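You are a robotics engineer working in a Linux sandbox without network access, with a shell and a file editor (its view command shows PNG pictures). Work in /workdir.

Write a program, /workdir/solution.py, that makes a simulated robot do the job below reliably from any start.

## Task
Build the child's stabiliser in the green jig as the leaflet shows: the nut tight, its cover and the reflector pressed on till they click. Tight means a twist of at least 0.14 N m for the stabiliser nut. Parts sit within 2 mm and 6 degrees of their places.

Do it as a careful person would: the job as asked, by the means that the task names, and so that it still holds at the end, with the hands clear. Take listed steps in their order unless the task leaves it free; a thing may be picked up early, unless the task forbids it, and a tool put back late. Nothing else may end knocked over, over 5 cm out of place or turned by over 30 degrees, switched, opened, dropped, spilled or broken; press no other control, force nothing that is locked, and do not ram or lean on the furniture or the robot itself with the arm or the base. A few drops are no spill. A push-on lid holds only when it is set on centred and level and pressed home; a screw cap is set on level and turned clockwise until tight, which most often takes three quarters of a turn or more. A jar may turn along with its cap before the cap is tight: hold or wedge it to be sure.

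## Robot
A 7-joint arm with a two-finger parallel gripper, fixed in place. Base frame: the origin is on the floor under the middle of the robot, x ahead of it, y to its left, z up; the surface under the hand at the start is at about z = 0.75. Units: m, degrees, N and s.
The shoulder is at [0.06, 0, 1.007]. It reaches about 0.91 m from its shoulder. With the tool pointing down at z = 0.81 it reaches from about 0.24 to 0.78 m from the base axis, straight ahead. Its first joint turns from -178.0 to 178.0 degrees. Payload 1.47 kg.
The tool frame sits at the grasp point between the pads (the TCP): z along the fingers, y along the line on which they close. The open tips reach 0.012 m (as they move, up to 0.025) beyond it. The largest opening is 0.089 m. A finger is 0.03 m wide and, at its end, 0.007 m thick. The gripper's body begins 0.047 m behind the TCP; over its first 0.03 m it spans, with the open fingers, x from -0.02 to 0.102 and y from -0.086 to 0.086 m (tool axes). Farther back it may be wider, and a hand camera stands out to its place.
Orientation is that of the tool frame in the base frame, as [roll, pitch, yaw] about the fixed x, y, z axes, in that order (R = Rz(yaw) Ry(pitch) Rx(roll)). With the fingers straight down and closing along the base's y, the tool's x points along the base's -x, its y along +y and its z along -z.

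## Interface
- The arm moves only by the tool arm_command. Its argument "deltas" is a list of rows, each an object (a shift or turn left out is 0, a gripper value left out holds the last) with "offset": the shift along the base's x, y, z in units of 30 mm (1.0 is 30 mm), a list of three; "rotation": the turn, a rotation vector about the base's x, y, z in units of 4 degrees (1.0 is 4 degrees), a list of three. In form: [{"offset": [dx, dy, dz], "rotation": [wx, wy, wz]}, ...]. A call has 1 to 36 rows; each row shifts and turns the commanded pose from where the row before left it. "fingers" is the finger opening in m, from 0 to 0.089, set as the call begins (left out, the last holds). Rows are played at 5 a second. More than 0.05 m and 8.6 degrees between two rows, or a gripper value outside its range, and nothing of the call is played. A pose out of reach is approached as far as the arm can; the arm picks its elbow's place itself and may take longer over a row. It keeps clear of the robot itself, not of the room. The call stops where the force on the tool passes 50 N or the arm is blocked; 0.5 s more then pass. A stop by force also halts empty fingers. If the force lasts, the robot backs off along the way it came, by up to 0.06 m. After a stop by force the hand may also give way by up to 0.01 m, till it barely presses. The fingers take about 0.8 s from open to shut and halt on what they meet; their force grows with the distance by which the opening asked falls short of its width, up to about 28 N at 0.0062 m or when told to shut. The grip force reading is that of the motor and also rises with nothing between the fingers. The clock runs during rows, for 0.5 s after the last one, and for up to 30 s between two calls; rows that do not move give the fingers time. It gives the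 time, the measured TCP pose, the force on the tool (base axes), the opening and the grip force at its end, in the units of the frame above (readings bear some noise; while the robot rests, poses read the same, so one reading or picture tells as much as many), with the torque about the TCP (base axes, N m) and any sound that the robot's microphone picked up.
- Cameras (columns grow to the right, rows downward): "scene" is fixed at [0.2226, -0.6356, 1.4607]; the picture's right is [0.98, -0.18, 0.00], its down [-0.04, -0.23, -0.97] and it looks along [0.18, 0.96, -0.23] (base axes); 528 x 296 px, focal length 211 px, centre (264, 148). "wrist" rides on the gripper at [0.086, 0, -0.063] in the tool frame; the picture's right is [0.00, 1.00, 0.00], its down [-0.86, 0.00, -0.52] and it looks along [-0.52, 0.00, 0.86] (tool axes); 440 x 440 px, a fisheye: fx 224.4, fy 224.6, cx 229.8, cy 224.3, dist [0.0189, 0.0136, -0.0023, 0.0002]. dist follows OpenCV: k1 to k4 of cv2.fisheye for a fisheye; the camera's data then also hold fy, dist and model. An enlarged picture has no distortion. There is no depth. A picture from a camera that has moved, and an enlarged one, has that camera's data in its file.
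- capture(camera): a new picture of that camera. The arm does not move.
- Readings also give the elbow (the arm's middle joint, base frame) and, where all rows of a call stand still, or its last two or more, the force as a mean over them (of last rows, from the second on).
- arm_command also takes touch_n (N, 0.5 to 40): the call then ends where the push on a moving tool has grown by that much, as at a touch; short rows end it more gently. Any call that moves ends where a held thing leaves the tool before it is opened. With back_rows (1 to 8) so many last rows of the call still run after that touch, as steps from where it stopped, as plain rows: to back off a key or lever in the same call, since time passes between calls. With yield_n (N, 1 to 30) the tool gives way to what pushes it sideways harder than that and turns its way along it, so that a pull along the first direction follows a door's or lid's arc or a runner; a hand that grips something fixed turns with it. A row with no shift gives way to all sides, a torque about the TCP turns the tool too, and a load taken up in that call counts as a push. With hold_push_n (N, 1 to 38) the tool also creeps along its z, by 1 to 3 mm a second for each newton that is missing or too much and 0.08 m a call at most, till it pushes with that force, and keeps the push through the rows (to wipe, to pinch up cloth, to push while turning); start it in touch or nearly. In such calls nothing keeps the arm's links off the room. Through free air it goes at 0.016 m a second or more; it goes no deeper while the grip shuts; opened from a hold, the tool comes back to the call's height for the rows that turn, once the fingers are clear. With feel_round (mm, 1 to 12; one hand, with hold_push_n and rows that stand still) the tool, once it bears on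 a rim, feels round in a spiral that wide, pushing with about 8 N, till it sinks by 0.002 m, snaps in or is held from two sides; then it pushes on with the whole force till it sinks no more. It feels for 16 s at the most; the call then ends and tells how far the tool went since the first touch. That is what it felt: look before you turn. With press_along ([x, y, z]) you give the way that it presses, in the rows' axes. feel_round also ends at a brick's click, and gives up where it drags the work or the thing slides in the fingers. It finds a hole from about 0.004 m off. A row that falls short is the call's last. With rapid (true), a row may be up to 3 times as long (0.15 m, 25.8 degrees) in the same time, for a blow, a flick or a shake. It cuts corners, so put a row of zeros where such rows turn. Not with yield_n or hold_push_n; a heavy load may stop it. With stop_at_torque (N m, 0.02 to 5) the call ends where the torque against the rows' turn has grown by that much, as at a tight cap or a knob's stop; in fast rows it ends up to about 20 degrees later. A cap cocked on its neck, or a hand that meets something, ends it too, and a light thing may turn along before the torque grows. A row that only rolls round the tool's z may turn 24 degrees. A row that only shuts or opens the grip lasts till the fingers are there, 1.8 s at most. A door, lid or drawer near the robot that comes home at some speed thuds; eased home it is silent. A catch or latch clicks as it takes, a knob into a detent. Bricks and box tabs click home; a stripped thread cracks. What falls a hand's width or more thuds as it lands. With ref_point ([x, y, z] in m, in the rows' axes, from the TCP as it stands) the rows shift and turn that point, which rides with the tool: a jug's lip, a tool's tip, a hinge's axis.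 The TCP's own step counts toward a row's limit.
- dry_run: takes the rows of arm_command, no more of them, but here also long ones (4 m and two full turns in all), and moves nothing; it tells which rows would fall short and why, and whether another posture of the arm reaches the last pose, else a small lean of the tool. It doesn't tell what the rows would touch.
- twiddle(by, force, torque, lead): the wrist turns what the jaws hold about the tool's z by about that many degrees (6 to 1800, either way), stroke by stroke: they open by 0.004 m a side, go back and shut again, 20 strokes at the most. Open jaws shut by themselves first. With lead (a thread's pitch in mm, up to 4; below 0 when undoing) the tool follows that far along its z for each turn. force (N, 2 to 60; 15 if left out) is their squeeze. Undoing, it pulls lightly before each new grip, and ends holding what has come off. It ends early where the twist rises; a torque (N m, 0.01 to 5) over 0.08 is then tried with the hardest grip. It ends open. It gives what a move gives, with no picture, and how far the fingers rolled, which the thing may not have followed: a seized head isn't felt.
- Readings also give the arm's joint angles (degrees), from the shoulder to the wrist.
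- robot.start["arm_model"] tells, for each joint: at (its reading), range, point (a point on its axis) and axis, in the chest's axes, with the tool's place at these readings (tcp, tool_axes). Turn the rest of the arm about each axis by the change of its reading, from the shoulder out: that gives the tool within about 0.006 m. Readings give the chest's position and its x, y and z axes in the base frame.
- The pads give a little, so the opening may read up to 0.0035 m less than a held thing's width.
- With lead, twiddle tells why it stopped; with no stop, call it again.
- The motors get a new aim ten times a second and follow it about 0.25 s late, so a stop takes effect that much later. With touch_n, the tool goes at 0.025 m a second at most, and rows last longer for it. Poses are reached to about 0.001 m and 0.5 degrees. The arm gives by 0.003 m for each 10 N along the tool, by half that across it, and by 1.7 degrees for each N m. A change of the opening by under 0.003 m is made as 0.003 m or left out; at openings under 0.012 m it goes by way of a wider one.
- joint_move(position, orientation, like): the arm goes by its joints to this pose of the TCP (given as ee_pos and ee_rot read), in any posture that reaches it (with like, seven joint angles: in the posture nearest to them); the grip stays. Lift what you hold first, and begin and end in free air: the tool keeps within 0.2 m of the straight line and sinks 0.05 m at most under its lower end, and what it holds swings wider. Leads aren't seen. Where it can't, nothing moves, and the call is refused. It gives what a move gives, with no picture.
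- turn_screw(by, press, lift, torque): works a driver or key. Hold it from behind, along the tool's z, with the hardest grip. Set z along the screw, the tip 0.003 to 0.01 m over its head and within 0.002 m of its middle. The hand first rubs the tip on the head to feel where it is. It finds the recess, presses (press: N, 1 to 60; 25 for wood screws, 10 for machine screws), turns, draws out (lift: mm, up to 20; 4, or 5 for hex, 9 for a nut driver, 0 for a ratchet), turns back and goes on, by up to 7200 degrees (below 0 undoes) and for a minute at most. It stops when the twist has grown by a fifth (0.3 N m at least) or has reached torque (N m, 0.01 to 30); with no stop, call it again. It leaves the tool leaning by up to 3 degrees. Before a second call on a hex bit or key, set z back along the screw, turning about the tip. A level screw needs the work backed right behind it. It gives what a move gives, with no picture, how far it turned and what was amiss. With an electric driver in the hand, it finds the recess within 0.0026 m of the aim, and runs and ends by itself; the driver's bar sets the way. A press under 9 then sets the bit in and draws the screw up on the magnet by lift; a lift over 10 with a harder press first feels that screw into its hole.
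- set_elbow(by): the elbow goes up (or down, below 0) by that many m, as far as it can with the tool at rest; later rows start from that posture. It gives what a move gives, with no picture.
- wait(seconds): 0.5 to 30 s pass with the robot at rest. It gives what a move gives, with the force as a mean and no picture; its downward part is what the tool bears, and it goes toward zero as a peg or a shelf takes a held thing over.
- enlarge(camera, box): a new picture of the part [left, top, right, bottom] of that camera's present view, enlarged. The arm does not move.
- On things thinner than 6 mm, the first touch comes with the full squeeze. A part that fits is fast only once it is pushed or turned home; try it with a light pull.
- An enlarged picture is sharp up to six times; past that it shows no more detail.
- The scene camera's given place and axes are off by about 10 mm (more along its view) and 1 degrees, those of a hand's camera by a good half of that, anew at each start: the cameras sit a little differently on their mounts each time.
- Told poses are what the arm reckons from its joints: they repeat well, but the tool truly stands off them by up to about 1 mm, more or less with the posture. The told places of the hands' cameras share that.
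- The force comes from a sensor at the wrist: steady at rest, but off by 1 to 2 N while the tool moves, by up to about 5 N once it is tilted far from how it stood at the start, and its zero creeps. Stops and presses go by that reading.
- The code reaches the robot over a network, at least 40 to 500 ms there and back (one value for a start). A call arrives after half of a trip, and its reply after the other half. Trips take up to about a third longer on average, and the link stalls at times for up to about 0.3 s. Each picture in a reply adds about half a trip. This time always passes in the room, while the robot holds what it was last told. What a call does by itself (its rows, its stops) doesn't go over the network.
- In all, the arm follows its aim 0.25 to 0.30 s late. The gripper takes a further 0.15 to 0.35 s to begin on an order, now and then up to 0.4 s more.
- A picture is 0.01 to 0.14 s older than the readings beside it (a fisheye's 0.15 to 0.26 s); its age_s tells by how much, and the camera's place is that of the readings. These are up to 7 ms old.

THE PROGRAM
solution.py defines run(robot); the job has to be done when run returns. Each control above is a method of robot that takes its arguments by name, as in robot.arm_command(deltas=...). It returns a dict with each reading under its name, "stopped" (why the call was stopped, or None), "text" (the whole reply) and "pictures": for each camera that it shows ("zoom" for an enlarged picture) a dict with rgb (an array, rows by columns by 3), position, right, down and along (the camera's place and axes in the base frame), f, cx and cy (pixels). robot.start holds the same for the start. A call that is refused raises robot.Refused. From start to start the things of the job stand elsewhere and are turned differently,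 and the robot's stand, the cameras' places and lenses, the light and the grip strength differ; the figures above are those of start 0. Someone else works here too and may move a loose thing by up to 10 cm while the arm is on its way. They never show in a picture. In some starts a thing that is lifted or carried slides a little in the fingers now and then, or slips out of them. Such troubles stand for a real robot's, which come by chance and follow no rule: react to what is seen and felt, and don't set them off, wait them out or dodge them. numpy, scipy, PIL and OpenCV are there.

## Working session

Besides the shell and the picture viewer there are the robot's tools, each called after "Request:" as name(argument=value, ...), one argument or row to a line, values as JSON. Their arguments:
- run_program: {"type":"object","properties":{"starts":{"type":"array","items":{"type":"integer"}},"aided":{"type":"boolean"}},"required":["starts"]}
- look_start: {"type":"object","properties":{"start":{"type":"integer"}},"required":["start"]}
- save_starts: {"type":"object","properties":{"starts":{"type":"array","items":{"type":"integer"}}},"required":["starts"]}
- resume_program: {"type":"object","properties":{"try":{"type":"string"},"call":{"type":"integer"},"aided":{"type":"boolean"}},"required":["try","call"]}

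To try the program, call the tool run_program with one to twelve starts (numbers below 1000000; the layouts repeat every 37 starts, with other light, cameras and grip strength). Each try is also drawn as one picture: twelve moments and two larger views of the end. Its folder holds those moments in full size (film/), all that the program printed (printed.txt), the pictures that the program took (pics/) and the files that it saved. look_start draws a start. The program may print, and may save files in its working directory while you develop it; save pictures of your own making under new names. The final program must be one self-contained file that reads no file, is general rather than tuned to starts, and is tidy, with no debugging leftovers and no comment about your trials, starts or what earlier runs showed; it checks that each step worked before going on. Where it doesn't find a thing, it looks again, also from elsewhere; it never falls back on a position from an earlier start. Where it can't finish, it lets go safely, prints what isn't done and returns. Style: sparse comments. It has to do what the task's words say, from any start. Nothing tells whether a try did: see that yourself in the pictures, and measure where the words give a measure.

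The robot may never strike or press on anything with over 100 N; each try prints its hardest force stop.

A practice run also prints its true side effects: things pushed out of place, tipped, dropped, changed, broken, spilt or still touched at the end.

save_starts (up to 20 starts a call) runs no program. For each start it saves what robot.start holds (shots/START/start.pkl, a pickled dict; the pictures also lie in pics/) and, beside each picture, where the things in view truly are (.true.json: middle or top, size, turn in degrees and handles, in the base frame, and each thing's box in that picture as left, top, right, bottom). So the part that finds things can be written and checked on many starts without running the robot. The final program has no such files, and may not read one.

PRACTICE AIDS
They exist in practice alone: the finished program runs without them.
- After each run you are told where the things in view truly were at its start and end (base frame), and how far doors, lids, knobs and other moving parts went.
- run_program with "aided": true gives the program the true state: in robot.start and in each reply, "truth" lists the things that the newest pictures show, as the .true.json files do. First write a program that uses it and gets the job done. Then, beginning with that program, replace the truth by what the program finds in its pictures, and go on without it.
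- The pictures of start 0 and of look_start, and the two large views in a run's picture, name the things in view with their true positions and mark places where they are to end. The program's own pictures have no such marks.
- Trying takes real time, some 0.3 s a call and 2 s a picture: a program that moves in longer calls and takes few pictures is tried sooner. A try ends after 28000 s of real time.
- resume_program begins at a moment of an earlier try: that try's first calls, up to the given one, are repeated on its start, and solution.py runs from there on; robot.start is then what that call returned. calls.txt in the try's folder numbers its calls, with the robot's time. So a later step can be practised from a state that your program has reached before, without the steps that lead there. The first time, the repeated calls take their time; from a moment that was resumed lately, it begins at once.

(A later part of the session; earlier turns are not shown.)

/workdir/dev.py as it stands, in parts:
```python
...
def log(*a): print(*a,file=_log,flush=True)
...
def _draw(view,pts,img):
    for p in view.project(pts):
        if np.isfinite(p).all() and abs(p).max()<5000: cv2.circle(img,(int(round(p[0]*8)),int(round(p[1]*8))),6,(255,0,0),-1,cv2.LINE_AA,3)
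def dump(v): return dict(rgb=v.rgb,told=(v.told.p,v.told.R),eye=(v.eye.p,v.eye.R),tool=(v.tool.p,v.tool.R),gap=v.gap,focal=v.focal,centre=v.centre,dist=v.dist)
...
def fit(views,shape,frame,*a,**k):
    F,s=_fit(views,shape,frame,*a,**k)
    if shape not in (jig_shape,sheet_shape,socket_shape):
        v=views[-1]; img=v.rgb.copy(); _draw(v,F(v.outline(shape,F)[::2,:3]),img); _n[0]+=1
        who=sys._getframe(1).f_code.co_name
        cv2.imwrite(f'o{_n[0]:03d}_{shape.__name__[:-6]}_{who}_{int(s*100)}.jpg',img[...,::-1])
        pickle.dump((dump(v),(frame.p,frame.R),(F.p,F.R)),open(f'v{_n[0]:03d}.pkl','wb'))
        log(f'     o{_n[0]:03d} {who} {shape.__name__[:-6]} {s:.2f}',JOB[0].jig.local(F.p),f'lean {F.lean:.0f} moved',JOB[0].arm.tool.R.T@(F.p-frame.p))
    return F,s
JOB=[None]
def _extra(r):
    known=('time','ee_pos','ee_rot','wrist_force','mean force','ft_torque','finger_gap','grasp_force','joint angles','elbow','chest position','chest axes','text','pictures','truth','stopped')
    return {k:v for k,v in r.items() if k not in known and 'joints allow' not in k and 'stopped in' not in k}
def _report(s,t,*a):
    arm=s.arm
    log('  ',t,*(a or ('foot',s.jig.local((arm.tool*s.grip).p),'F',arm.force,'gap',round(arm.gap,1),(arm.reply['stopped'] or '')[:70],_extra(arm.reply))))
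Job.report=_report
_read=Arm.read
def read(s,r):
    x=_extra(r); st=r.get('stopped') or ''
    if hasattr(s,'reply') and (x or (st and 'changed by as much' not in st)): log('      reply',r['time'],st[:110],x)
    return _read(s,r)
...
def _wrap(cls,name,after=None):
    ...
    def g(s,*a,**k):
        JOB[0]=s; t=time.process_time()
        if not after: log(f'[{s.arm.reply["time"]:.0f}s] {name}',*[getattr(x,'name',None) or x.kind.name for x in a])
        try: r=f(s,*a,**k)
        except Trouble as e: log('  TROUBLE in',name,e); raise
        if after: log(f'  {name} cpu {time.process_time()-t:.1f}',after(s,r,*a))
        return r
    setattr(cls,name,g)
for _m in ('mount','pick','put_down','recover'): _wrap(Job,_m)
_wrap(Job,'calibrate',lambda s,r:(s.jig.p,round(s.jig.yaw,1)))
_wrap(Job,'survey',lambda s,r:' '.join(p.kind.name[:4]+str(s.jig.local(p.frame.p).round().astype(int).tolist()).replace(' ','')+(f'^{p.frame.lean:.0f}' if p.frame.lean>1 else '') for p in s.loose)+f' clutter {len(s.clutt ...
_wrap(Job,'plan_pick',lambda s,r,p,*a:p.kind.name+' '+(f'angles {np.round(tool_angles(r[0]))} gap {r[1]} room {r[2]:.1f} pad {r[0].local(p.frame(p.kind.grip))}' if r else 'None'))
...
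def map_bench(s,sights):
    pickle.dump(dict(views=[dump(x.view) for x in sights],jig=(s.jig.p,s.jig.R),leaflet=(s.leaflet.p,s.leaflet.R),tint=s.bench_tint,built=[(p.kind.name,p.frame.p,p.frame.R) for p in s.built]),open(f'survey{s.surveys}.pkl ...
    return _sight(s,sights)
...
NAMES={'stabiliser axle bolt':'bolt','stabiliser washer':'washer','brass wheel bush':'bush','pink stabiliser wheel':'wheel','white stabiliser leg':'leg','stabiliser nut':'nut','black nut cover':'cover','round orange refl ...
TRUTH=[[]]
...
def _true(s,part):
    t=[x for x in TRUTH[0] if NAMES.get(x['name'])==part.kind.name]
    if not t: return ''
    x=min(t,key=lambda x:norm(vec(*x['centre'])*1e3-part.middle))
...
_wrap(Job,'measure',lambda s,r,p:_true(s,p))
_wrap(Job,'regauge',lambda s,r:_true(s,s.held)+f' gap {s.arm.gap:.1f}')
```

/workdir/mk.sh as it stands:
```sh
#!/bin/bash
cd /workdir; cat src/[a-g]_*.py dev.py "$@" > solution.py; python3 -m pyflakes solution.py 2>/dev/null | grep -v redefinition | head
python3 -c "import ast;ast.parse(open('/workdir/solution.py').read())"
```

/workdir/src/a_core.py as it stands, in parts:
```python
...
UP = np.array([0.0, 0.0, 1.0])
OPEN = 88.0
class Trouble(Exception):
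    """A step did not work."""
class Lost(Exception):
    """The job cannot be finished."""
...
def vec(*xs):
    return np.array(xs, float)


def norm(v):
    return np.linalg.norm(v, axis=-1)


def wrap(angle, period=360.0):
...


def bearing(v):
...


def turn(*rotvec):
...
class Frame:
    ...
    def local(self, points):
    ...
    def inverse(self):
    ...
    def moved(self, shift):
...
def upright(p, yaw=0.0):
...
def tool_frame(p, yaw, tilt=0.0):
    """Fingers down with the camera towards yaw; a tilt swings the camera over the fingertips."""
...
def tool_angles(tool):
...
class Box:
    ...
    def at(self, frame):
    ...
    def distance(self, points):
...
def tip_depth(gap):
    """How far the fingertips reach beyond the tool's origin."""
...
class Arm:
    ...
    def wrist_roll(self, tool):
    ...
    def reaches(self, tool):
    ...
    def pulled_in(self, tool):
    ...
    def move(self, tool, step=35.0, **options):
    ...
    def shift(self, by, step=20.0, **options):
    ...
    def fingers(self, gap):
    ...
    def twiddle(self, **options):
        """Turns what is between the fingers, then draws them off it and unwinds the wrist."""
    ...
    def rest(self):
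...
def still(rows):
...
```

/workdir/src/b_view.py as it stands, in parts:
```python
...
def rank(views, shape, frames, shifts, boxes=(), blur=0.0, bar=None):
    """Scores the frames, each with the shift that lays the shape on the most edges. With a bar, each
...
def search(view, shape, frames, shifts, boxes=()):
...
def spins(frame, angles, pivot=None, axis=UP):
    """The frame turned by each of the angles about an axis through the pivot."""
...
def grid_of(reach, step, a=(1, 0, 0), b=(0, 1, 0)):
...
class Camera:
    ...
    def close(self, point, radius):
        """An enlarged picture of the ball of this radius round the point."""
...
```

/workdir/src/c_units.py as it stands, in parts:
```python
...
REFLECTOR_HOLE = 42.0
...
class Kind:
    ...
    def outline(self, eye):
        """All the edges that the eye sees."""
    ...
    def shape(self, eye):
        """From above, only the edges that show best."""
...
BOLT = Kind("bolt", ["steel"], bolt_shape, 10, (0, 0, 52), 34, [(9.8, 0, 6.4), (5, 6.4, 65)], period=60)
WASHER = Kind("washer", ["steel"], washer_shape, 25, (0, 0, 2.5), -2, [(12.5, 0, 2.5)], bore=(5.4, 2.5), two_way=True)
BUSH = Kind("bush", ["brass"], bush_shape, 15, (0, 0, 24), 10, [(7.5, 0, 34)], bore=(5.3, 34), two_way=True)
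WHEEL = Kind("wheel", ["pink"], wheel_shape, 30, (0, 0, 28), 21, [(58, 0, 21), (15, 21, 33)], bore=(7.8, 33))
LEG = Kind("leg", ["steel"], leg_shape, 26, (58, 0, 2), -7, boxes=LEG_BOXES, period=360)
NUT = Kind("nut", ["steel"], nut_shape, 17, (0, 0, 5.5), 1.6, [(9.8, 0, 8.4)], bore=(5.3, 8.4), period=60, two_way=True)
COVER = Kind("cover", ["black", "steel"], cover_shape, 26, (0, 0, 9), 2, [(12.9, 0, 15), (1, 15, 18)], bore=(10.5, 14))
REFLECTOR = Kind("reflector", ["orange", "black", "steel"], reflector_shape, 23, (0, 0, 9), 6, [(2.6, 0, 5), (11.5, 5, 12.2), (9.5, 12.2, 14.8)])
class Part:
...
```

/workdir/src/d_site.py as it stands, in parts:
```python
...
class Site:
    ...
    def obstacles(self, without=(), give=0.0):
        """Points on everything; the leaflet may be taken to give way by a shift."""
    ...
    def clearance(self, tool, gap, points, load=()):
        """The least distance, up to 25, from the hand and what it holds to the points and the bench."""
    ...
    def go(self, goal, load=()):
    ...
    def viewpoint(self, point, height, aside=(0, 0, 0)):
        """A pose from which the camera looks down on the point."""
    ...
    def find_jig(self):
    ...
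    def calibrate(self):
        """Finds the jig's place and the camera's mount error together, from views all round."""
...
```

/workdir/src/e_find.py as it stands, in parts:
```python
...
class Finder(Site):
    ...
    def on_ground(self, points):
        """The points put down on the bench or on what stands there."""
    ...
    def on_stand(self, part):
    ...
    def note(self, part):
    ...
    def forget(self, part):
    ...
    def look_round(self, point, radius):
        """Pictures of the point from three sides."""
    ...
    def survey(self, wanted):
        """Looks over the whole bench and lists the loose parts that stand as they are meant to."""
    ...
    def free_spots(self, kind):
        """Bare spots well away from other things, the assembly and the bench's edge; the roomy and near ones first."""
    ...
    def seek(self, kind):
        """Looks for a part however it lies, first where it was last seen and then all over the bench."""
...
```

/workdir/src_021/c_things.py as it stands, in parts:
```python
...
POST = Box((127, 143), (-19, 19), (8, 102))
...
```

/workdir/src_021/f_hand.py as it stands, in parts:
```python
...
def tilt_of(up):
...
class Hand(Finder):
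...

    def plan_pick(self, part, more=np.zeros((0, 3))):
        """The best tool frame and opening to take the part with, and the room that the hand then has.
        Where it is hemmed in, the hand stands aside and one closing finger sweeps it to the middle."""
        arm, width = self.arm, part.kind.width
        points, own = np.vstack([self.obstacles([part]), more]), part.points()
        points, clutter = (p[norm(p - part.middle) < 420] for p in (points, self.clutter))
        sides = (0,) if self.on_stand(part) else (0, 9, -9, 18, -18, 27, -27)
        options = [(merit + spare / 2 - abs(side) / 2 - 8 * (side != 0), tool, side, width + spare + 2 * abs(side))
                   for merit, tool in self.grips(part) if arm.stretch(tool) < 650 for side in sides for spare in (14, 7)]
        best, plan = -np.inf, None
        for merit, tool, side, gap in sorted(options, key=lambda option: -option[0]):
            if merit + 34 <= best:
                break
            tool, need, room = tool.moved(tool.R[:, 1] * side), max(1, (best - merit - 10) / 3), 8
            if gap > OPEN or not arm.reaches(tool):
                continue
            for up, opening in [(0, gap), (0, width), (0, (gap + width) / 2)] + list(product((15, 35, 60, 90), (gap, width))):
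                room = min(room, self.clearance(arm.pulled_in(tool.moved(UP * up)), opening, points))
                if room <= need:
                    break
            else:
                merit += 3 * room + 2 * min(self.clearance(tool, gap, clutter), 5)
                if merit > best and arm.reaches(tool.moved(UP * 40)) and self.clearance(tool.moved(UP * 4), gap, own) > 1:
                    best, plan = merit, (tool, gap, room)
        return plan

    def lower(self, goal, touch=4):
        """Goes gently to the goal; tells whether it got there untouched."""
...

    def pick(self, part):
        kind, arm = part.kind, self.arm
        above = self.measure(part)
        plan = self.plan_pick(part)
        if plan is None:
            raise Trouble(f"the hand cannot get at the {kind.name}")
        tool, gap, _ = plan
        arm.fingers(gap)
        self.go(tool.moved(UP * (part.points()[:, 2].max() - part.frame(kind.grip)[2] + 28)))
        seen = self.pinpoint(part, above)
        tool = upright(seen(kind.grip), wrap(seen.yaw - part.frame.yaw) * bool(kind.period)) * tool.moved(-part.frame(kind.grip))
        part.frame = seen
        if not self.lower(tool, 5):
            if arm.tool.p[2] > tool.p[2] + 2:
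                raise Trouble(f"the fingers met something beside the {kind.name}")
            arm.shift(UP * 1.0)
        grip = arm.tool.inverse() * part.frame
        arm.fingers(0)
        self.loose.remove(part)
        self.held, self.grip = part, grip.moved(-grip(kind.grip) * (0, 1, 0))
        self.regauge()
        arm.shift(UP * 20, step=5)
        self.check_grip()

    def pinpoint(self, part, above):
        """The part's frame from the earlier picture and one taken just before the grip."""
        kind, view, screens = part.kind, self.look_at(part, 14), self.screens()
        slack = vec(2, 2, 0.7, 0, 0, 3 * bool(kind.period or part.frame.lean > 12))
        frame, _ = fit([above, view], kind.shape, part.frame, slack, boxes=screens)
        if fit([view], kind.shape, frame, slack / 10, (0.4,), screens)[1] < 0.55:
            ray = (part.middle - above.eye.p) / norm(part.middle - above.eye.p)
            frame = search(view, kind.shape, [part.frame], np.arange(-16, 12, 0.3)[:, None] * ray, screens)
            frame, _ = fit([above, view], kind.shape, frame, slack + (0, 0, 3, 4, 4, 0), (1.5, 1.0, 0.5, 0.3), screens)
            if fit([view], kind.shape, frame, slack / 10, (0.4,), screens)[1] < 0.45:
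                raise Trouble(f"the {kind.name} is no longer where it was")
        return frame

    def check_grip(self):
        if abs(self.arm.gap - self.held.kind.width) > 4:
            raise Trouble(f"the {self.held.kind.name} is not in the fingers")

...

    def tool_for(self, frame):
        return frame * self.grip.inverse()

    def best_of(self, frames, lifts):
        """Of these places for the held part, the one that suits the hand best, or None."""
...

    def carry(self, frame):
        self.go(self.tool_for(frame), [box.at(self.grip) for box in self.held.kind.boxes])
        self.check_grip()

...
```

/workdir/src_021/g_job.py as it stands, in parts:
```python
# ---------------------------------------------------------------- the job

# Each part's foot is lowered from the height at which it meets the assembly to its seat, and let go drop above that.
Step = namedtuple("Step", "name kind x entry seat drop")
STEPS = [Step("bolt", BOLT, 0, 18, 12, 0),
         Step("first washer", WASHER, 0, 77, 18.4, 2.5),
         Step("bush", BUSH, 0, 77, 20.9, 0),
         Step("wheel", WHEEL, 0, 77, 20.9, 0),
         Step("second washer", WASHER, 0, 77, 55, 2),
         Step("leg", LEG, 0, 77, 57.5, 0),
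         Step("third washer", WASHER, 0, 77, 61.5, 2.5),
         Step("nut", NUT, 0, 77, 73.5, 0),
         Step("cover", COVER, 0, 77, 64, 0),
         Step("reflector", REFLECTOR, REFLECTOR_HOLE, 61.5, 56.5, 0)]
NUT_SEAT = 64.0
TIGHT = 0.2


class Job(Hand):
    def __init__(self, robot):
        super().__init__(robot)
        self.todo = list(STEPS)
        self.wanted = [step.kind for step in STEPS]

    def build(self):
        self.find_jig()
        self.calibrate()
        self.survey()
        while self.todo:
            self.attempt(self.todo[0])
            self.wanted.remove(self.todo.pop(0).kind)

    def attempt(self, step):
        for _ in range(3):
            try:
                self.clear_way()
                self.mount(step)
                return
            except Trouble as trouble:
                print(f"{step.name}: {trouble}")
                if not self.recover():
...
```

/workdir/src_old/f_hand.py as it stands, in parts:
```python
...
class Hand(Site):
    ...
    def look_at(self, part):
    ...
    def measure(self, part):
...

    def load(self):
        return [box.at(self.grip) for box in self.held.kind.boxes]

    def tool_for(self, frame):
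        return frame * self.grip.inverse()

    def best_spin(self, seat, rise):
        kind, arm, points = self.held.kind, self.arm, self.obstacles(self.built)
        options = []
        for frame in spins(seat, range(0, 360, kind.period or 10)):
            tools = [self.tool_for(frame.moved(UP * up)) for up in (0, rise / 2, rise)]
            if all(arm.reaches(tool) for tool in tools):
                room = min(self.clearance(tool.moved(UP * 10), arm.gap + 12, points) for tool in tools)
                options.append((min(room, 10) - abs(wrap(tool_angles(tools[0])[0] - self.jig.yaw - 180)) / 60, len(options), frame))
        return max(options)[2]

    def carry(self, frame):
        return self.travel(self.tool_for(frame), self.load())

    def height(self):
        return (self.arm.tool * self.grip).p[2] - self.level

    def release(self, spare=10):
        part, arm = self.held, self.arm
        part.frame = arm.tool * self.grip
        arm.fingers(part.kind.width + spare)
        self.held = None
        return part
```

```bash
cd /workdir; python3 - <<'E'
p='src/f_hand.py'; s=open(p).read()
s=s.replace('''    def plan_pick(self, part, more=np.zeros((0, 3))):''','''    def plan_pick(self, part, more=np.zeros((0, 3)), give=0.0):''')
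s=s.replace("self.obstacles([part]), more]","self.obstacles([part], give), more]")
a=s.index('    def pick(self'); b=s.index('    def tool_for(')
s=s[:a]+'''    def pick(self, part):
        kind, arm = part.kind, self.arm
        above = self.measure(part)
        aside = (self.leaflet(0, 80, 0) - part.middle) * (1, 1, 0)
        plan = self.plan_pick(part) or self.plan_pick(part, give=10 * aside / norm(aside))
        if plan is None:
            self.forget(part)
            raise Trouble(f"the hand cannot get at the {kind.name}")
        tool, gap, _ = plan
        arm.fingers(gap)
        self.go(tool.moved(UP * (part.points()[:, 2].max() - part.frame(kind.grip)[2] + 28)))
        self.forget(part)
        seen = self.pinpoint(part, above)
        tool = upright(seen(kind.grip), wrap(seen.yaw - part.frame.yaw) * bool(kind.period)) * tool.moved(-part.frame(kind.grip))
        part.frame = seen
        thin = seen(kind.grip)[2] - self.on_ground(seen(kind.grip))[2] < 4
        if not self.lower(tool.moved(-UP * 3 * thin), 5):
            if arm.tool.p[2] > tool.p[2] + 2.5:
                raise Trouble(f"the fingers met something beside the {kind.name}")
            arm.shift(UP * (0.2 if thin else 1.0))
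        grip = arm.tool.inverse() * part.frame
        arm.fingers(0)
        self.held, self.grip = part, grip.moved(-grip(kind.grip) * (0, 1, 0))
        self.check_grip()
        if part.frame.lean < 45:
            self.regauge(5.0 if part.fallen and part.frame.lean > 1 else 0.3)
        on_bolt = self.built and norm((part.frame.p - self.jig.p)[:2]) < 12
        arm.shift(UP * max(20, self.level + 90 - part.frame.p[2] if on_bolt else 0), step=5)
        self.check_grip()

    def pinpoint(self, part, above):
        """The part's frame from the earlier picture and one taken just before the grip."""
        kind, view, screens = part.kind, self.look_at(part, 14), self.screens()
        slack = vec(2, 2, 0.7, 0, 0, 3 * bool(kind.period or part.frame.lean > 12))
        frame, _ = fit([above, view], kind.shape, part.frame, slack, boxes=screens)
        if fit([view], kind.shape, frame, slack / 10, (0.4,), screens)[1] > (0.3 if part.frame.lean > 45 else 0.55):
            return frame
        ray = (part.middle - above.eye.p) / norm(part.middle - above.eye.p)
        frame = search(view, kind.shape, [part.frame], np.arange(-16, 12, 0.3)[:, None] * ray, screens)
        frame, _ = fit([above, view], kind.shape, frame, slack + (0, 0, 3, 4, 4, 0), (1.5, 1.0, 0.5, 0.3), screens)
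        if fit([view], kind.shape, frame, slack / 10, (0.4,), screens)[1] < (0.3 if part.fallen else 0.45):
            raise Trouble(f"the {kind.name} is no longer where it was")
        return frame

    def holds(self):
        return abs(self.arm.gap - self.held.kind.width) < 4

    def check_grip(self):
        if not self.holds():
            raise Trouble(f"the {self.held.kind.name} is not in the fingers")

    def regauge(self, tilt_slack=0.3):
        """Finds how the part now sits in the fingers."""
        self.check_grip()
        part, kind = self.held, self.held.kind
        part.frame = self.arm.tool * self.grip
        view = self.camera.close(part.frame(25, 0, 4), 46) if kind is LEG else self.look_at(part)
        was, y = view.tool * self.grip, view.tool.R[:, 1]
        axis = np.cross(np.cross(y, was.R[:, 2]), y)
        was = spins(was, (np.degrees(np.arcsin(was.R[:, 2] @ y)),), was(kind.grip), np.cross(y, axis) / norm(axis))[0]
        axis = was.R[:, 2]
        axes, spin = np.c_[np.cross(y, axis), y, axis], 3 * (kind in (BOLT, NUT, LEG))
        starts = spins(was, range(0, 60, 4) if kind.period == 60 else (0,), axis=axis)
        frame = search(view, kind.shape, starts, grid_of(1.5, 0.3, *axes.T[:2]))
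        frame, support = fit([view], kind.shape, frame, (1.5, 0.5, 0.15, 0, tilt_slack, spin * (kind is not LEG)), axes=axes)
        if support < 0.62:
            ray = (was(kind.grip) - view.eye.p) / norm(was(kind.grip) - view.eye.p)
            shifts = np.array([ray * a + np.cross(y, ray) * b for a in range(-12, 19, 2) for b in np.arange(-16, 16, 0.3)])
            slid = search(view, kind.shape, spins(was, range(-40, 41, 4), was(kind.grip), y), shifts)
            slid, slid_support = fit([view], kind.shape, slid, (3, 0.5, 3, 0, 4, spin), axes=axes)
            if slid_support > support + 0.15:
                frame, support = slid, slid_support
        if support < 0.4:
            raise Trouble(f"the {kind.name} sits badly in the fingers")
        part.frame, self.grip = frame, view.tool.inverse() * frame

'''+s[b:]
a=s.index('    def carry(')
s=s[:a]+'''    def load(self):
        return [box.at(self.grip) for box in self.held.kind.boxes]

    def carry(self, frame):
        self.go(self.tool_for(frame), self.load())

    def release(self):
        """Opens the fingers and gives the part that they held."""
        part, self.held = self.held, None
        part.frame, part.fallen = self.arm.tool * self.grip, False
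        self.last_seen[part.kind] = part.middle
        self.arm.fingers(max(self.arm.gap, part.kind.width) + 9)
        return part

    def plan_rest(self):
        """A free place for the held part, as upright as the hand allows, or else lying with its top to the robot."""
        kind, points = self.held.kind, np.vstack([self.obstacles(), self.clutter])
        spots, axis = self.free_spots(kind), self.grip.R[1] * np.sign(tilt_of(self.grip.R[:, 2]))
        leans = [0, 5, 10, 15] + [25, 35] * (kind.size < kind.width) + list(range(90, 181, 10))
        for lean, spread, spot in [*product(leans[:-9], (50, 180), spots), *product(leans[-9:], (180,), spots)]:
            R = turn(*axis * lean)
            frame = Frame(spot - R @ kind.middle * (1, 1, 0) - UP * (kind.body @ R[2]).min(), R)
            frames = [frame for frame in spins(frame, range(0, 360, 15), spot)
                      if (lean < 90 or abs(wrap(bearing(frame.R[:, 2]) - bearing(self.arm.shoulder - spot))) <= spread)
                      and self.jig.local(frame(kind.body))[:, 1].min() > BENCH_FRONT + 15
                      and min(box.at(frame).distance(points).min() for box in kind.boxes) > 4]
            frame = self.best_of(frames, (0, 30))
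            if frame:
                return frame
        raise Lost(f"the {kind.name} cannot be put down")

    def put_down(self):
        frame = self.plan_rest()
        self.carry(frame.moved(UP * 18))
        self.lower(self.tool_for(frame.moved(-UP * 15)), 3)
        part = self.release()
        self.arm.rest()
        self.arm.shift(UP * 45, step=10)
        if frame.lean < 12:
            self.note(Part(part.kind, upright(frame.p, frame.yaw)))


'''
open(p,'w').write(s)

open('src/g_job.py','w').write('''# ---------------------------------------------------------------- the job

# Each part's foot is lowered from the entry, where it meets the assembly, to where it stops; it ends at its seat.
Step = namedtuple("Step", "name kind x entry stop seat")
STEPS = [Step("bolt", BOLT, 0, 18, 12.5, 12.5),
         Step("first washer", WASHER, 0, 77, 21, 18.4),
         Step("bush", BUSH, 0, 77, 20.9, 20.9),
         Step("wheel", WHEEL, 0, 77, 20.9, 20.9),
         Step("second washer", WASHER, 0, 77, 57, 55),
         Step("leg", LEG, 0, 77, 57.5, 57.5),
         Step("third washer", WASHER, 0, 77, 64, 61.5),
         Step("nut", NUT, 0, 77, 73.5, 64.3),
         Step("cover", COVER, 0, 77, 66.5, 64.5),
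         Step("reflector", REFLECTOR, REFLECTOR_HOLE, 61.5, 58.5, 56.5)]
TIGHT = 0.2
ATTEMPTS = 14


class Job(Hand):
    def __init__(self, robot):
        super().__init__(robot)
        self.todo = list(STEPS)
        self.placed = None
        self.clicks = 0

    def build(self):
        self.persist(self.find_way_about, "finding the jig and the parts", 3)
        while self.todo:
            self.placed, self.clicks = None, self.arm.clicks
            self.persist(self.mount, self.todo[0].name, ATTEMPTS)
            self.todo.pop(0)

    def persist(self, action, name, attempts):
        for _ in range(attempts):
            try:
                return action()
            except Trouble as trouble:
                print(f"{name}: {trouble}")
                self.arm.rest()
        raise Lost(f"{name}: too many attempts")

    def wanted(self):
        return [step.kind for step in self.todo]

    def find_way_about(self):
        self.find_jig()
        self.calibrate()
        self.survey(self.wanted())

    def mount(self):
        step = self.todo[0]
        self.free_hand()
        if not self.placed:
            self.check_assembly(step)
        if not self.placed:
            self.find_missing()
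            self.clear_way()
            self.fetch(step.kind)
            self.insert(step)
        if step.kind is NUT:
            self.tighten(step)
        if step.kind in (COVER, REFLECTOR):
            self.press_home(step)

    def free_hand(self):
        """Brings the hand up and empty, whatever went wrong before."""
        if self.held and not self.holds():
            self.release()
        if self.clearance(self.arm.tool, self.arm.gap, self.obstacles(), self.load() if self.held else ()) < 10:
            on_axis = norm((self.arm.tool.p - self.jig.p)[:2]) < 70
            self.arm.shift(UP * max(20, self.level + (135 if on_axis else 80) - self.arm.tool.p[2]), step=8)
        if self.held:
            self.put_down()

    def find_missing(self):
        for kind in self.wanted():
            if sum(part.kind is kind for part in self.loose) < self.wanted().count(kind):
                expected = self.last_seen.get(kind)
                part = self.seek(kind)
                if self.on_stand(part) and expected is not None and norm(part.middle - expected) > 15:
                    self.survey(self.wanted())

    def seat(self, step, height):
        return self.jig * Frame((step.x, 0, height))

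    def clear_way(self):
        """Moves aside the parts that the wheel and the leg would cover or hem in."""
        coming = [Part(step.kind, self.seat(step, step.seat)) for step in self.todo if step.kind in (WHEEL, LEG)]
        if len(coming) < 2:
            return
        points = np.vstack([part.points() for part in coming])
        for part in [part for part in self.loose if part.kind not in (BOLT, BUSH, WHEEL, LEG, self.todo[0].kind)]:
            away = norm((part.middle - self.jig.p)[:2])
            if away < 130 and not self.on_stand(part):
                plan = self.plan_pick(part, points) if away > 62 + part.kind.size else None
                if plan is None or plan[2] < 3:
                    self.pick(part)
                    self.put_down()
        self.find_missing()

    def fetch(self, kind):
        """Takes up a part of this kind, after standing it up if it lies."""
        for _ in range(4):
            parts = [part for part in self.loose if part.kind is kind]
            self.pick(min(parts, key=lambda part: (self.on_stand(part), norm(part.middle - self.arm.shoulder))))
            if self.held.frame.lean < 45:
                return
            self.put_down()
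            self.find_missing()
        raise Trouble(f"the {kind.name} does not stay upright")

    def height(self):
        return (self.arm.tool * self.grip).p[2] - self.level

    def plan_seat(self, step):
        frames = spins(self.seat(step, step.stop), range(0, 360, step.kind.period or 10))
        seat = self.best_of(frames, (2, step.entry - step.stop + 2, step.entry - step.stop + 20))
        if seat is None:
            raise Trouble(f"the {step.kind.name} needs another grip")
        return seat

    def insert(self, step):
        kind, arm, rise = step.kind, self.arm, step.entry - step.stop
        self.carry(self.plan_seat(step).moved(UP * (rise + 15)))
        self.regauge()
        seat = self.plan_seat(step)
        self.carry(seat.moved(UP * (rise + 15)))
        self.lower(self.tool_for(seat.moved(UP * (rise + 2.5))))
        self.regauge()
        arm.move(self.tool_for(seat.moved(UP * (rise + 2))), step=1.5, touch_n=4)
        deepest = step.stop if kind is WASHER else step.stop - 4
        for feel in (3, 0):
            self.check_grip()
            arm.shift(UP * (deepest - self.height()), step=1.5, touch_n=4)
            self.check_grip()
            if self.height() < step.stop + 2:
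                break
            if not feel:
                raise Trouble(f"the {kind.name} does not go on")
            arm.play(still(8), hold_push_n=8, feel_round=feel, press_along=[0, 0, -1])
        if kind in (COVER, REFLECTOR) and arm.clicks == self.clicks:
            arm.shift(-UP * 14, step=1.0, touch_n=30)
        self.release()
        arm.shift(UP * (rise + 30))
        self.confirm(step, [self.camera.close(seat(kind.middle), kind.size * 1.1 + 12)])
        if not self.placed:
            raise Trouble(f"the {kind.name} is not seen on its seat")

    def find_on_axis(self, step, views, top):
        """The part's frame where it sits on its axis, from its seat up to the top height, and the share of it found."""
        kind, post = step.kind, [POST.at(self.jig)]
        frames = spins(self.seat(step, step.seat), range(0, 60, 4) if kind.period == 60 else range(-3, 4) if kind is LEG else (0,))
        shifts = np.array([shift + UP * z for z in np.arange(-2, top - step.seat, 0.3) for shift in grid_of(0.5, 0.5)])
        frame = rank(views, kind.shape, frames, shifts, post)[0]
        return fit(views, kind.shape, frame, (0.5, 0.5, 1, 0.5, 0.5, 1.0 * bool(kind.period)), boxes=post)

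    def confirm(self, step, views, bar=0.45):
        """Counts the part as placed if the views show it on its seat."""
        frame, support = self.find_on_axis(step, views, step.stop + 2.5)
        if support > bar and frame.p[2] - self.level < step.stop + 2.5:
            self.placed = Part(step.kind, frame)
            self.built.append(self.placed)

    def check_assembly(self, step):
        """A part that left the fingers over its seat may have fallen into place, or hang on the bolt."""
        kind, seat = step.kind, Part(step.kind, self.seat(step, step.seat))
        missing = sum(part.kind is kind for part in self.loose) < self.wanted().count(kind)
        if not missing or kind not in self.last_seen or norm((self.last_seen[kind] - seat.middle)[:2]) > 30:
            return
        self.arm.fingers(OPEN)
        views = self.look_round(seat.middle + UP * (step.entry - step.seat) / 2, kind.size * 1.1 + 40)
        if len(views) < 2:
            raise Trouble("the assembly cannot be looked at")
        self.confirm(step, views, 0.66)
        if not self.placed:
            leaning = [spun for lean in (0, 6, 12, 20, 30) for spun in spins(seat.frame * Frame((0, 0, 0), turn(0, lean, 0)), range(0, 360, 360 // (lean // 2 + 1)))]
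            shifts = np.array([shift + UP * z for z in np.arange(step.stop - step.seat + 2, step.entry - step.seat + 3, 1.0) for shift in grid_of(3, 1)])
            frame = rank(views, kind.shape, leaning, shifts, blur=0.6)[0]
            frame, support = fit(views, kind.shape, frame, (2, 2, 2, 5, 5, 20 * bool(kind.period)), (1.5, 1.0, 0.5, 0.3))
            if support > 0.66 and frame.p[2] - self.level > step.stop + 1.5:
                self.note(Part(kind, frame, fallen=True))

    def tool_over(self, point, gap, yaws):
        """An upright tool with its fingertips at the point, turned the way that leaves it most room."""
        points = self.obstacles([self.placed])
        tools = [tool_frame(point + UP * tip_depth(gap), yaw) for yaw in yaws]
        tools = [tool for tool in tools if self.arm.reaches(tool) and abs(self.arm.wrist_roll(tool)) < 120]
        if not tools:
            raise Trouble("the hand cannot reach over the assembly")
        return max(tools, key=lambda tool: min(self.clearance(tool.moved(UP * 10), gap + 9, points), 12)
                   - abs(wrap(tool_angles(tool)[0] - self.jig.yaw - 180)) / 40)

    def look_again(self, step):
        """Measures the placed part anew, from where the hand is or else from all round."""
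        part = self.placed
        frame, support = self.find_on_axis(step, [self.look_at(part, 14)], step.stop + 4)
        if support < 0.45:
            frame, support = self.find_on_axis(step, self.look_round(part.middle, part.kind.size + 30) or [self.look_at(part)], step.stop + 4)
        if support < 0.45:
            self.built.remove(part)
            self.placed, self.last_seen[part.kind] = None, part.middle
            raise Trouble(f"the {part.kind.name} has left its seat")
        part.frame = frame
        return frame.p[2] - self.level

    def tighten(self, step):
        arm, nut = self.arm, self.placed
        for _ in range(6):
            tool = self.tool_over(nut.frame(0, 0, NUT.low), NUT.width, nut.frame.yaw + np.arange(30, 360, 60))
            arm.fingers(NUT.width + 9)
            self.go(tool.moved(UP * 25))
            self.lower(tool)
            stopped = arm.twiddle(by=1800, force=15, torque=TIGHT, lead=1.5)["stopped"] or ""
            height = self.look_again(step)
            if "torque asked" in stopped:
                if height < step.seat + 2:
                    return
                self.lower(self.tool_over(nut.frame(0, 0, NUT.low), NUT.width, [tool_angles(arm.tool)[0]]))
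                arm.twiddle(by=-180, force=30, lead=-1.5)
                self.look_again(step)
        raise Trouble("the nut is not tight")

    def press_home(self, step):
        """Presses the part from above with the shut fingers, unless it has clicked and sits home."""
        arm, part = self.arm, self.placed
        if arm.clicks > self.clicks and part.frame.p[2] - self.level < step.seat + 1.5:
            return
        tool = self.tool_over(part.frame(0, 0, part.kind.body[:, 2].max()), 0, self.jig.yaw + np.arange(0, 360, 30))
        self.go(tool.moved(UP * 25))
        arm.fingers(0)
        self.lower(tool.moved(-UP * 5))
        arm.shift(-UP * 18, step=1.0, touch_n=34)
        arm.shift(UP * 35)
        arm.fingers(part.kind.width + 9)
        if self.look_again(step) > step.seat + (2 if arm.clicks > self.clicks else 0.8):
            raise Trouble(f"the {part.kind.name} did not click home")

    def stand_clear(self):
        """Lets go of anything still held, on whatever is under it, and lifts the hand away."""
        arm = self.arm
        arm.rest()
        if self.held:
            arm.shift(UP * min(-1, self.level + 20 - arm.tool.p[2]), step=4, touch_n=3)
            self.release()
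        arm.move(arm.pulled_in(arm.tool.moved(UP * max(20, self.level + 220 - arm.tool.p[2]))), step=15)


def run(robot):
    job = Job(robot)
    try:
        job.build()
        print("The stabiliser is built.")
    except (Lost, robot.Refused) as reason:
        print(f"Not done: {', '.join(step.name for step in job.todo)} ({reason})")
    job.stand_clear()
''')

p='dev.py'; s=open(p).read()
s=s.replace("'truth','stopped')","'truth','stopped','stops so far')")
a=s.index('def _report'); b=s.index('_read=Arm.read')
s=s[:a]+'''_play=Arm.play
def play(s,steps,**k):
    ok=_play(s,steps,**k); j=JOB[0]
    if j and j.jig and ('touch_n' in k or 'feel_round' in k) and (not ok or 'feel_round' in k or k['touch_n']>10):
        log('      push',k.get('touch_n','feel'),'foot' if j.held else 'tip',j.jig.local((s.tool*j.grip).p if j.held else s.tool(0,0,tip_depth(s.gap))),'F',s.force,'gap',round(s.gap,1))
    return ok
Arm.play=play
'''+s[b:]
s=s.replace("for _m in ('mount','pick','put_down','recover'): _wrap(Job,_m)","for _m in ('insert','pick','put_down','seek','press_home'): _wrap(Job,_m)")
s=s.replace("except Trouble as e: log('  TROUBLE in',name,e); raise","except (Trouble,Lost) as e: log('  TROUBLE in',name,e); raise")
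s=s.replace("_wrap(Job,'survey',lambda s,r:","_wrap(Job,'survey',lambda s,r,*a:").replace("clutter {len(s.clutter)}","clutter {len(s.clutter)} bulk {len(s.bulk)}")
s=s.replace("f'survey{s.surveys}.pkl'","f'survey{_n[0]}.pkl'")
s=s.replace("_wrap(Job,'regauge',lambda s,r:","_wrap(Job,'regauge',lambda s,r,*a:")
s=s.replace("    if shape not in (jig_shape,sheet_shape,socket_shape):","    if shape not in (jig_shape,sheet_shape,socket_shape) and sys._getframe(1).f_code.co_name!='<genexpr>':")
s=s.replace("{shape.__name__[:-6]}","{shape.__self__.name}")
s+='''
_fp=find_pose
def find_pose(sights,kind,guess,known,boxes,level):
    F,sup=_fp(sights,kind,guess,known,boxes,level); j=JOB[0]; _n[0]+=1; ims=[]
    for x in sights:
        img=x.view.rgb.copy()
        if F: _draw(x.view,F(x.view.outline(kind.outline,F)[::2,:3]),img)
        ims.append(img)
    cv2.imwrite(f'o{_n[0]:03d}_{kind.name}_locate_{int(sup*100)}.jpg',np.hstack(ims)[...,::-1])
    pickle.dump(dict(views=[dump(x.view) for x in sights],kind=kind.name,guess=guess,known=known,boxes=[(b.span,b.frame.p,b.frame.R) for b in boxes],level=level,tint=j.bench_tint,truth=TRUTH[0]),open(f'l{_n[0]:03d}.pkl','wb'))
    log(f'     o{_n[0]:03d} LOCATE {kind.name} guess',j.jig.local(guess),f'{sup:.2f}',*((j.jig.local(F(kind.middle)),_true(j,Part(kind,F)) or f'lean {F.lean:.0f}') if F else ()))
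    return F,sup
_wrap(Job,'plan_rest',lambda s,r:f'{s.jig.local(r.p)} lean {r.lean:.0f} tool {np.round(tool_angles(s.tool_for(r)))}')
_sc=Job.stand_clear
def stand_clear(s):
    _sc(s)
    if s.jig:
        try:
            s.arm.fingers(OPEN); s.go(s.viewpoint(s.jig(30,0,60),120,s.jig.R@vec(0,-130,0))); cv2.imwrite('end.jpg',s.camera.close(s.jig(40,0,55),110).rgb[...,::-1])
            log('END',s.arm.clicks,*[f"{NAMES[x['name']]}{s.jig.local(vec(*x['centre'])*1e3).round(1).tolist()}" for x in TRUTH[0] if x['name'] in NAMES])
        except Trouble: pass
Job.stand_clear=stand_clear
'''
open(p,'w').write(s)
E
./mk.sh
```

```text
(no output)
```

Request:
run_program(
  starts=[7,5],
  aided=true,
)

```text
start 7: the program crashed; ended at 126 s after 52 calls; force stops 0; side effects: stab reflector is still touched; picture: runs/023_start7/film.png
truly, at the start (base frame, m): stabiliser axle bolt middle [0.473, 0.285, 0.782], turned -65.0 degrees; stabiliser washer middle [0.576, 0.21, 0.771], turned -37.0 degrees; brass wheel bush middle [0.431, 0.325, 0.767], turned -60.0 degrees; pink stabiliser wheel middle [0.225, 0.644, 0.766], turned -155.0 degrees; stabiliser washer middle [0.612, 0.183, 0.771], turned -37.0 degrees; white stabiliser leg middle [0.707, 0.205, 0.79], turned -49.0 degrees; stabiliser washer middle [0.648, 0.156, 0.771], turned -37.0 degrees; stabiliser nut middle [0.343, 0.517, 0.754], turned 164.0 degrees; black nut cover middle [0.395, 0.533, 0.759], turned 15.0 degrees; round orange reflector middle [0.52, 0.342, 0.765], turned 111.0 degrees; washer peg board middle [0.612, 0.183, 0.762], turned -37.0 degrees
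truly, at the end (base frame, m): stabiliser axle bolt middle [0.473, 0.285, 0.782], turned -65.0 degrees; brass wheel bush middle [0.431, 0.325, 0.767], turned -60.0 degrees; pink stabiliser wheel middle [0.225, 0.644, 0.766], turned -155.0 degrees; stabiliser washer middle [0.612, 0.183, 0.771], turned -37.0 degrees; white stabiliser leg middle [0.707, 0.205, 0.79], turned -49.0 degrees; stabiliser washer middle [0.648, 0.156, 0.771], turned -37.0 degrees; round orange reflector middle [0.521, 0.342, 0.785], turned 111.0 degrees; stabiliser leaflet middle [0.634, 0.486, 0.883], turned -44.0 degrees; washer peg board middle [0.612, 0.183, 0.762], turned -37.0 degrees; leg rest middle [0.703, 0.209, 0.778], turned -49.0 degrees; hand brush middle [0.884, 0.177, 0.789], turned 50.0 degrees
Traceback (most recent call last):
  File "solution.py", line 1699, in run
    job.build()
    ~~~~~~~~~^^
  File "solution.py", line 1478, in build
    self.persist(self.mount, self.todo[0].name, ATTEMPTS)
    ~~~~~~~~~~~~^^^^^^^^^^^^^^^^^^^^^^^^^^^^^^^^^^^^^^^^^
  File "solution.py", line 1484, in persist
    return action()
  File "solution.py", line 1505, in mount
    self.clear_way()
    ~~~~~~~~~~~~~~^^
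  File "solution.py", line 1546, in clear_way
    self.put_down()
    ~~~~~~~~~~~~~^^
  File "solution.py", line 1746, in g
    try: r=f(s,*a,**k)
           ~^^^^^^^^^^
  File "solution.py", line 1439, in put_down
    frame = self.plan_rest()
  File "solution.py", line 1746, in g
    try: r=f(s,*a,**k)
           ~^^^^^^^^^^
  File "solution.py", line 1425, in plan_rest
    leans = [0, 5, 10, 15] + [25, 35] * (kind.size < kind.width) + list(range(90, 181, 10))
                             ~~~~~~~~~^~~~~~~~~~~~~~~~~~~~~~~~~~
TypeError: can't multiply sequence by non-int of type 'numpy.bool'

start 5: the program ran to its end; ended at 822 s after 299 calls; force stops 0; side effects: none; picture: runs/023_start5/film.png
truly, at the start (base frame, m): stabiliser axle bolt middle [0.492, 0.379, 0.782], turned 101.0 degrees; stabiliser washer middle [0.524, 0.187, 0.771], turned -49.0 degrees; brass wheel bush middle [0.32, 0.443, 0.767], turned 44.0 degrees; pink stabiliser wheel middle [0.205, 0.668, 0.766], turned -126.0 degrees; stabiliser washer middle [0.554, 0.153, 0.771], turned -49.0 degrees; white stabiliser leg middle [0.638, 0.206, 0.79], turned -54.0 degrees; stabiliser washer middle [0.584, 0.119, 0.771], turned -49.0 degrees; stabiliser nut middle [0.275, 0.532, 0.754], turned -111.0 degrees; black nut cover middle [0.168, 0.55, 0.759], turned 66.0 degrees; round orange reflector middle [0.469, 0.235, 0.757], turned -53.0 degrees
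truly, at the end (base frame, m): stabiliser axle bolt middle [0.389, 0.417, 0.794], turned 135.0 degrees; pink stabiliser wheel middle [0.389, 0.418, 0.788], turned -124.0 degrees; white stabiliser leg middle [0.443, 0.364, 0.828], turned -45.0 degrees; stabiliser washer middle [0.405, 0.446, 0.789], turned 37.0 degrees; stabiliser nut middle [0.275, 0.532, 0.754], turned -111.0 degrees; black nut cover middle [0.168, 0.55, 0.759], turned 66.0 degrees; round orange reflector middle [0.469, 0.235, 0.757], turned -53.0 degrees; stabiliser leaflet middle [0.556, 0.5, 0.883], turned -45.0 degrees; washer peg board middle [0.554, 0.153, 0.762], turned -49.0 degrees
leg: the leg is not where it seemed to be
leg: the leg is not seen on its seat
leg: the leg is not seen on its seat
third washer: the washer is not in the fingers
Not done: third washer, nut, cover, reflector (the washer is nowhere to be seen)
```

```bash
cd /workdir; cat > lg.sh <<'E'
#!/bin/bash
grep -vE "^     o[0-9]+ (pinpoint|measure|regauge) .* (0\.[6-9][0-9]|1\.00) |regauge cpu|measure cpu|pick (bolt|washer|bush|wheel|leg|nut|cover|refl)" runs/$1/log.txt | sed 's/  */ /g; s/\[ /[/g; s/ \]/]/g' | cut -c1-${2:-130}
E
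chmod +x lg.sh; ./lg.sh 023_start5 | tail -n +2 | head -90
```

```text
 survey cpu 37.9 bolt[99,47,0] wash[258,-68,20] wash[303,-70,20] wash[348,-72,20] bush[-66,-29,0] whee[-306,49,0] leg[251,41,20] n
 plan_pick cpu 0.1 bolt angles [100. 0.] gap 24 room 8.0 pad [0. 0. 10.9]
[142s] insert bolt
 push 4 foot [-0.4 0.2 13.5] F [0.1 0.1 0.4] gap 9.9
 o008 find_on_axis bolt 0.90 [-0.1 -0.2 13.1] lean 0 moved [0.4 0.1 0.1]
 plan_pick cpu 0.1 washer angles [100. 0.] gap 39 room 7.8 pad [0. 0. 20.4]
[186s] insert first washer
 o016 find_on_axis washer 0.78 [-0.5 -0.3 20.7] lean 0 moved [0.2 0. -0.4]
 plan_pick cpu 0.1 bush angles [140. 0.] gap 29 room 8.0 pad [0. 0. 11.]
[238s] insert bush
 o022 regauge bush 0.25 [0.9 -0.8 91.8] lean 0 moved [0.1 0.1 0.]
 push 4 foot [0.1 0.4 22.2] F [0.1 0.1 0.4] gap 14.4
 o025 find_on_axis bush 0.74 [-0.8 0.2 22.8] lean 0 moved [0.1 0.2 -0.]
 plan_pick cpu 0.1 wheel angles [140. 0.] gap 44 room 8.0 pad [0. 0. 17.7]
[290s] insert wheel
 push 4 foot [-0. 0.5 21.5] F [0.1 0.1 0.1] gap 29.5
 o033 find_on_axis wheel 0.73 [-0.1 0.5 21.2] lean 0 moved [-0.3 0.1 1.]
 plan_pick cpu 0.3 washer angles [100. 0.] gap 39 room 7.8 pad [0. 0. 20.4]
[344s] insert second washer
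 o041 find_on_axis washer 0.79 [-0.8 0. 56.7] lean 0 moved [0.1 0. -0.1]
 o042 measure leg 0.40 [240. 40.2 20.3] lean 0 moved [0.1 -0.3 -0.2]
 o043 measure leg 0.53 [249.7 38.2 20.4] lean 0 moved [0.7 0.1 -0.2]
 TROUBLE in measure the leg is not where it seemed to be
 TROUBLE in pick the leg is not where it seemed to be
[381s] seek leg
 o044 LOCATE leg guess [317.6 28.5 0.] 0.53 [325.3 25.6 37.4] true-est [0.3 0.6 3.1] tilt 0 est 2
 o045 measure leg 0.48 [250.5 38.9 21.] lean 2 moved [-1.6 -0.3 -0.9]
 plan_pick cpu 0.1 leg angles [126. 0.] gap 40 room 4.2 pad [0. 0. 16.5]
 o048 regauge leg 0.53 [249.9 39.3 25.7] lean 5 moved [-0.1 0.2 0.1]
[459s] insert leg
 push 4 foot [-0. 0.4 59.7] F [0.6 -0.1 -0.5] gap 26.0
 reply 497.1 {'the tool went since the first touch': [-0.0009, 0.001, -0.0022]}
 push feel foot [-1.1 1.2 56.5] F [-1.6 -0.8 6.1] gap 26.0
 push 4 foot [-1.3 1.9 56.7] F [0. -0.4 0.6] gap 26.0
 o052 find_on_axis leg 0.71 [-0.6 0.6 60.6] lean 1 moved [0.5 0.6 -2.7]
 TROUBLE in insert the leg is not seen on its seat
 o053 find_on_axis leg 0.58 [-0.7 0.5 59.9] lean 0 moved [0.3 -0.4 -1.4]
 o054 check_assembly leg 0.59 [-0.7 0.6 59.9] lean 1 moved [-0.3 -0.8 -0.4]
[520s] seek leg
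 o055 LOCATE leg guess [96.7 17.2 8.] 0.34 [41.6 0.4 56.] true-est [25.1 -24.8 22.5] tilt 0 est 128
 reply 581.0 {'out of reach, approached as far as the arm can': 'row 2 (row 2: joint 6, 7 at its end (1 is at the shoulder); short
 o056 LOCATE leg guess [24.6 1.9 42.2] 0.38 [76.2 -1. 75.2] true-est [-0.4 0.6 3.2] tilt 0 est 13
 o057 measure leg 0.39 [-1.3 -2.2 43.6] lean 13 moved [0.7 -2.2 0.1]
 plan_pick cpu 0.2 leg angles [139. 0.] gap 40 room 6.7 pad [5. -0. 18.9]
 o058 pinpoint leg 0.30 [-1.2 -1.6 43.8] lean 13 moved [-0.2 0.6 -0.3]
 o059 pinpoint leg 0.28 [-1.2 -1.4 43.8] lean 13 moved [-0. 0.2 0.]
 o062 regauge leg 0.43 [-3.8 0.7 57.4] lean 4 moved [0.2 0.3 -0.]
[628s] insert leg
 push 4 foot [-0.2 0.3 58.9] F [0.7 0.3 -1.6] gap 26.0
 o066 find_on_axis leg 0.76 [-0.4 0.2 60.6] lean 1 moved [0.7 -0.2 -3.]
 TROUBLE in insert the leg is not seen on its seat
 reply 665.0 {'out of reach, approached as far as the arm can': "row 10 (row 10: the arm would meet the robot's body; short by 0.0
 o067 find_on_axis leg 0.68 [0.1 0.3 59.6] lean 0 moved [0.4 -0.3 -1.1]
 plan_pick cpu 0.1 washer angles [70. 0.] gap 39 room 8.0 pad [0. 0. 20.4]
[689s] insert third washer
 o073 regauge washer 0.43 [-0. -0.2 91.9] lean 0 moved [-0.1 0.1 -0.]
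 o074 regauge washer 0.42 [5.1 -0.3 85.1] lean 0 moved [-0.5 0.2 0.8]
 o075 regauge washer 0.45 [-0.2 0.1 79.7] lean 1 moved [-0. -0.1 0.]
 o076 regauge washer 0.54 [-2.3 0.1 83.6] lean 4 moved [0.3 0.3 -0.5]
 push 4 foot [-0.4 0.7 79.8] F [-0.1 0.8 4.1] gap 2.4
 TROUBLE in insert the washer is not in the fingers
 reply 720.2 {'out of reach, approached as far as the arm can': 'row 5 (row 5: joint 6 at its end (1 is at the shoulder); short by
 o077 find_on_axis washer 0.30 [-0.5 0.3 59.9] lean 0 moved [0.1 -0.2 -0.]
 o078 check_assembly washer 0.33 [-0.9 0.2 66.] lean 30 moved [0.5 -0.6 0.3]
[727s] seek washer
 reply 741.7 {'out of reach, approached as far as the arm can': 'row 7 (row 7: joint 6 at its end (1 is at the shoulder); short by
 reply 744.6 {'out of reach, approached as far as the arm can': "row 9 (row 9: the arm would meet the robot's body; short by 0.009
 reply 746.1 {'out of reach, approached as far as the arm can': "row 2 (row 2: the arm would meet the robot's body; short by 0.021
 reply 747.7 {'out of reach, approached as far as the arm can': "row 2 (row 2: the arm would meet the robot's body; short by 0.01 
 reply 757.5 {'out of reach, approached as far as the arm can': 'row 19 (row 19: joint 6, 7 at its end (1 is at the shoulder); sho
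 reply 761.6 {'out of reach, approached as far as the arm can': 'row 11 (row 11: joint 6, 7 at its end (1 is at the shoulder); sho
 reply 771.6 {'out of reach, approached as far as the arm can': 'row 15 (row 15: joint 6 at its end (1 is at the shoulder); short 
 reply 778.8 {'out of reach, approached as far as the arm can': 'row 7 (row 7: joint 6, 7 at its end (1 is at the shoulder); short
 reply 780.3 {'out of reach, approached as far as the arm can': 'row 2 (row 2: joint 6, 7 at its end (1 is at the shoulder); short
 reply 782.9 {'out of reach, approached as far as the arm can': 'row 7 (row 7: joint 6, 7 at its end (1 is at the shoulder); short
 reply 785.1 {'out of reach, approached as far as the arm can': 'row 5 (row 5: joint 6, 7 at its end (1 is at the shoulder); short
 reply 786.9 {'out of reach, approached as far as the arm can': 'row 3 (row 3: joint 6, 7 at its end (1 is at the shoulder); short
 reply 788.5 {'out of reach, approached as far as the arm can': 'row 2 (row 2: joint 6, 7 at its end (1 is at the shoulder); short
 reply 791.1 {'out of reach, approached as far as the arm can': 'row 6 (row 6: joint 6, 7 at its end (1 is at the shoulder); short
 reply 799.5 {'out of reach, approached as far as the arm can': 'row 9 (row 9: joint 6, 7 at its end (1 is at the shoulder); short
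 reply 806.5 {'out of reach, approached as far as the arm can': 'row 8 (row 8: joint 6 at its end (1 is at the shoulder); short by
 reply 810.0 {'out of reach, approached as far as the arm can': 'row 8 (row 8: joint 6 at its end (1 is at the shoulder); short by
 reply 813.5 {'out of reach, approached as far as the arm can': 'row 10 (row 10: joint 5, 6 at its end (1 is at the shoulder); sho
 reply 816.3 {'out of reach, approached as far as the arm can': "row 8 (row 8: the arm would meet the robot's body; short by 0.016
 TROUBLE in seek the washer is nowhere to be seen
```

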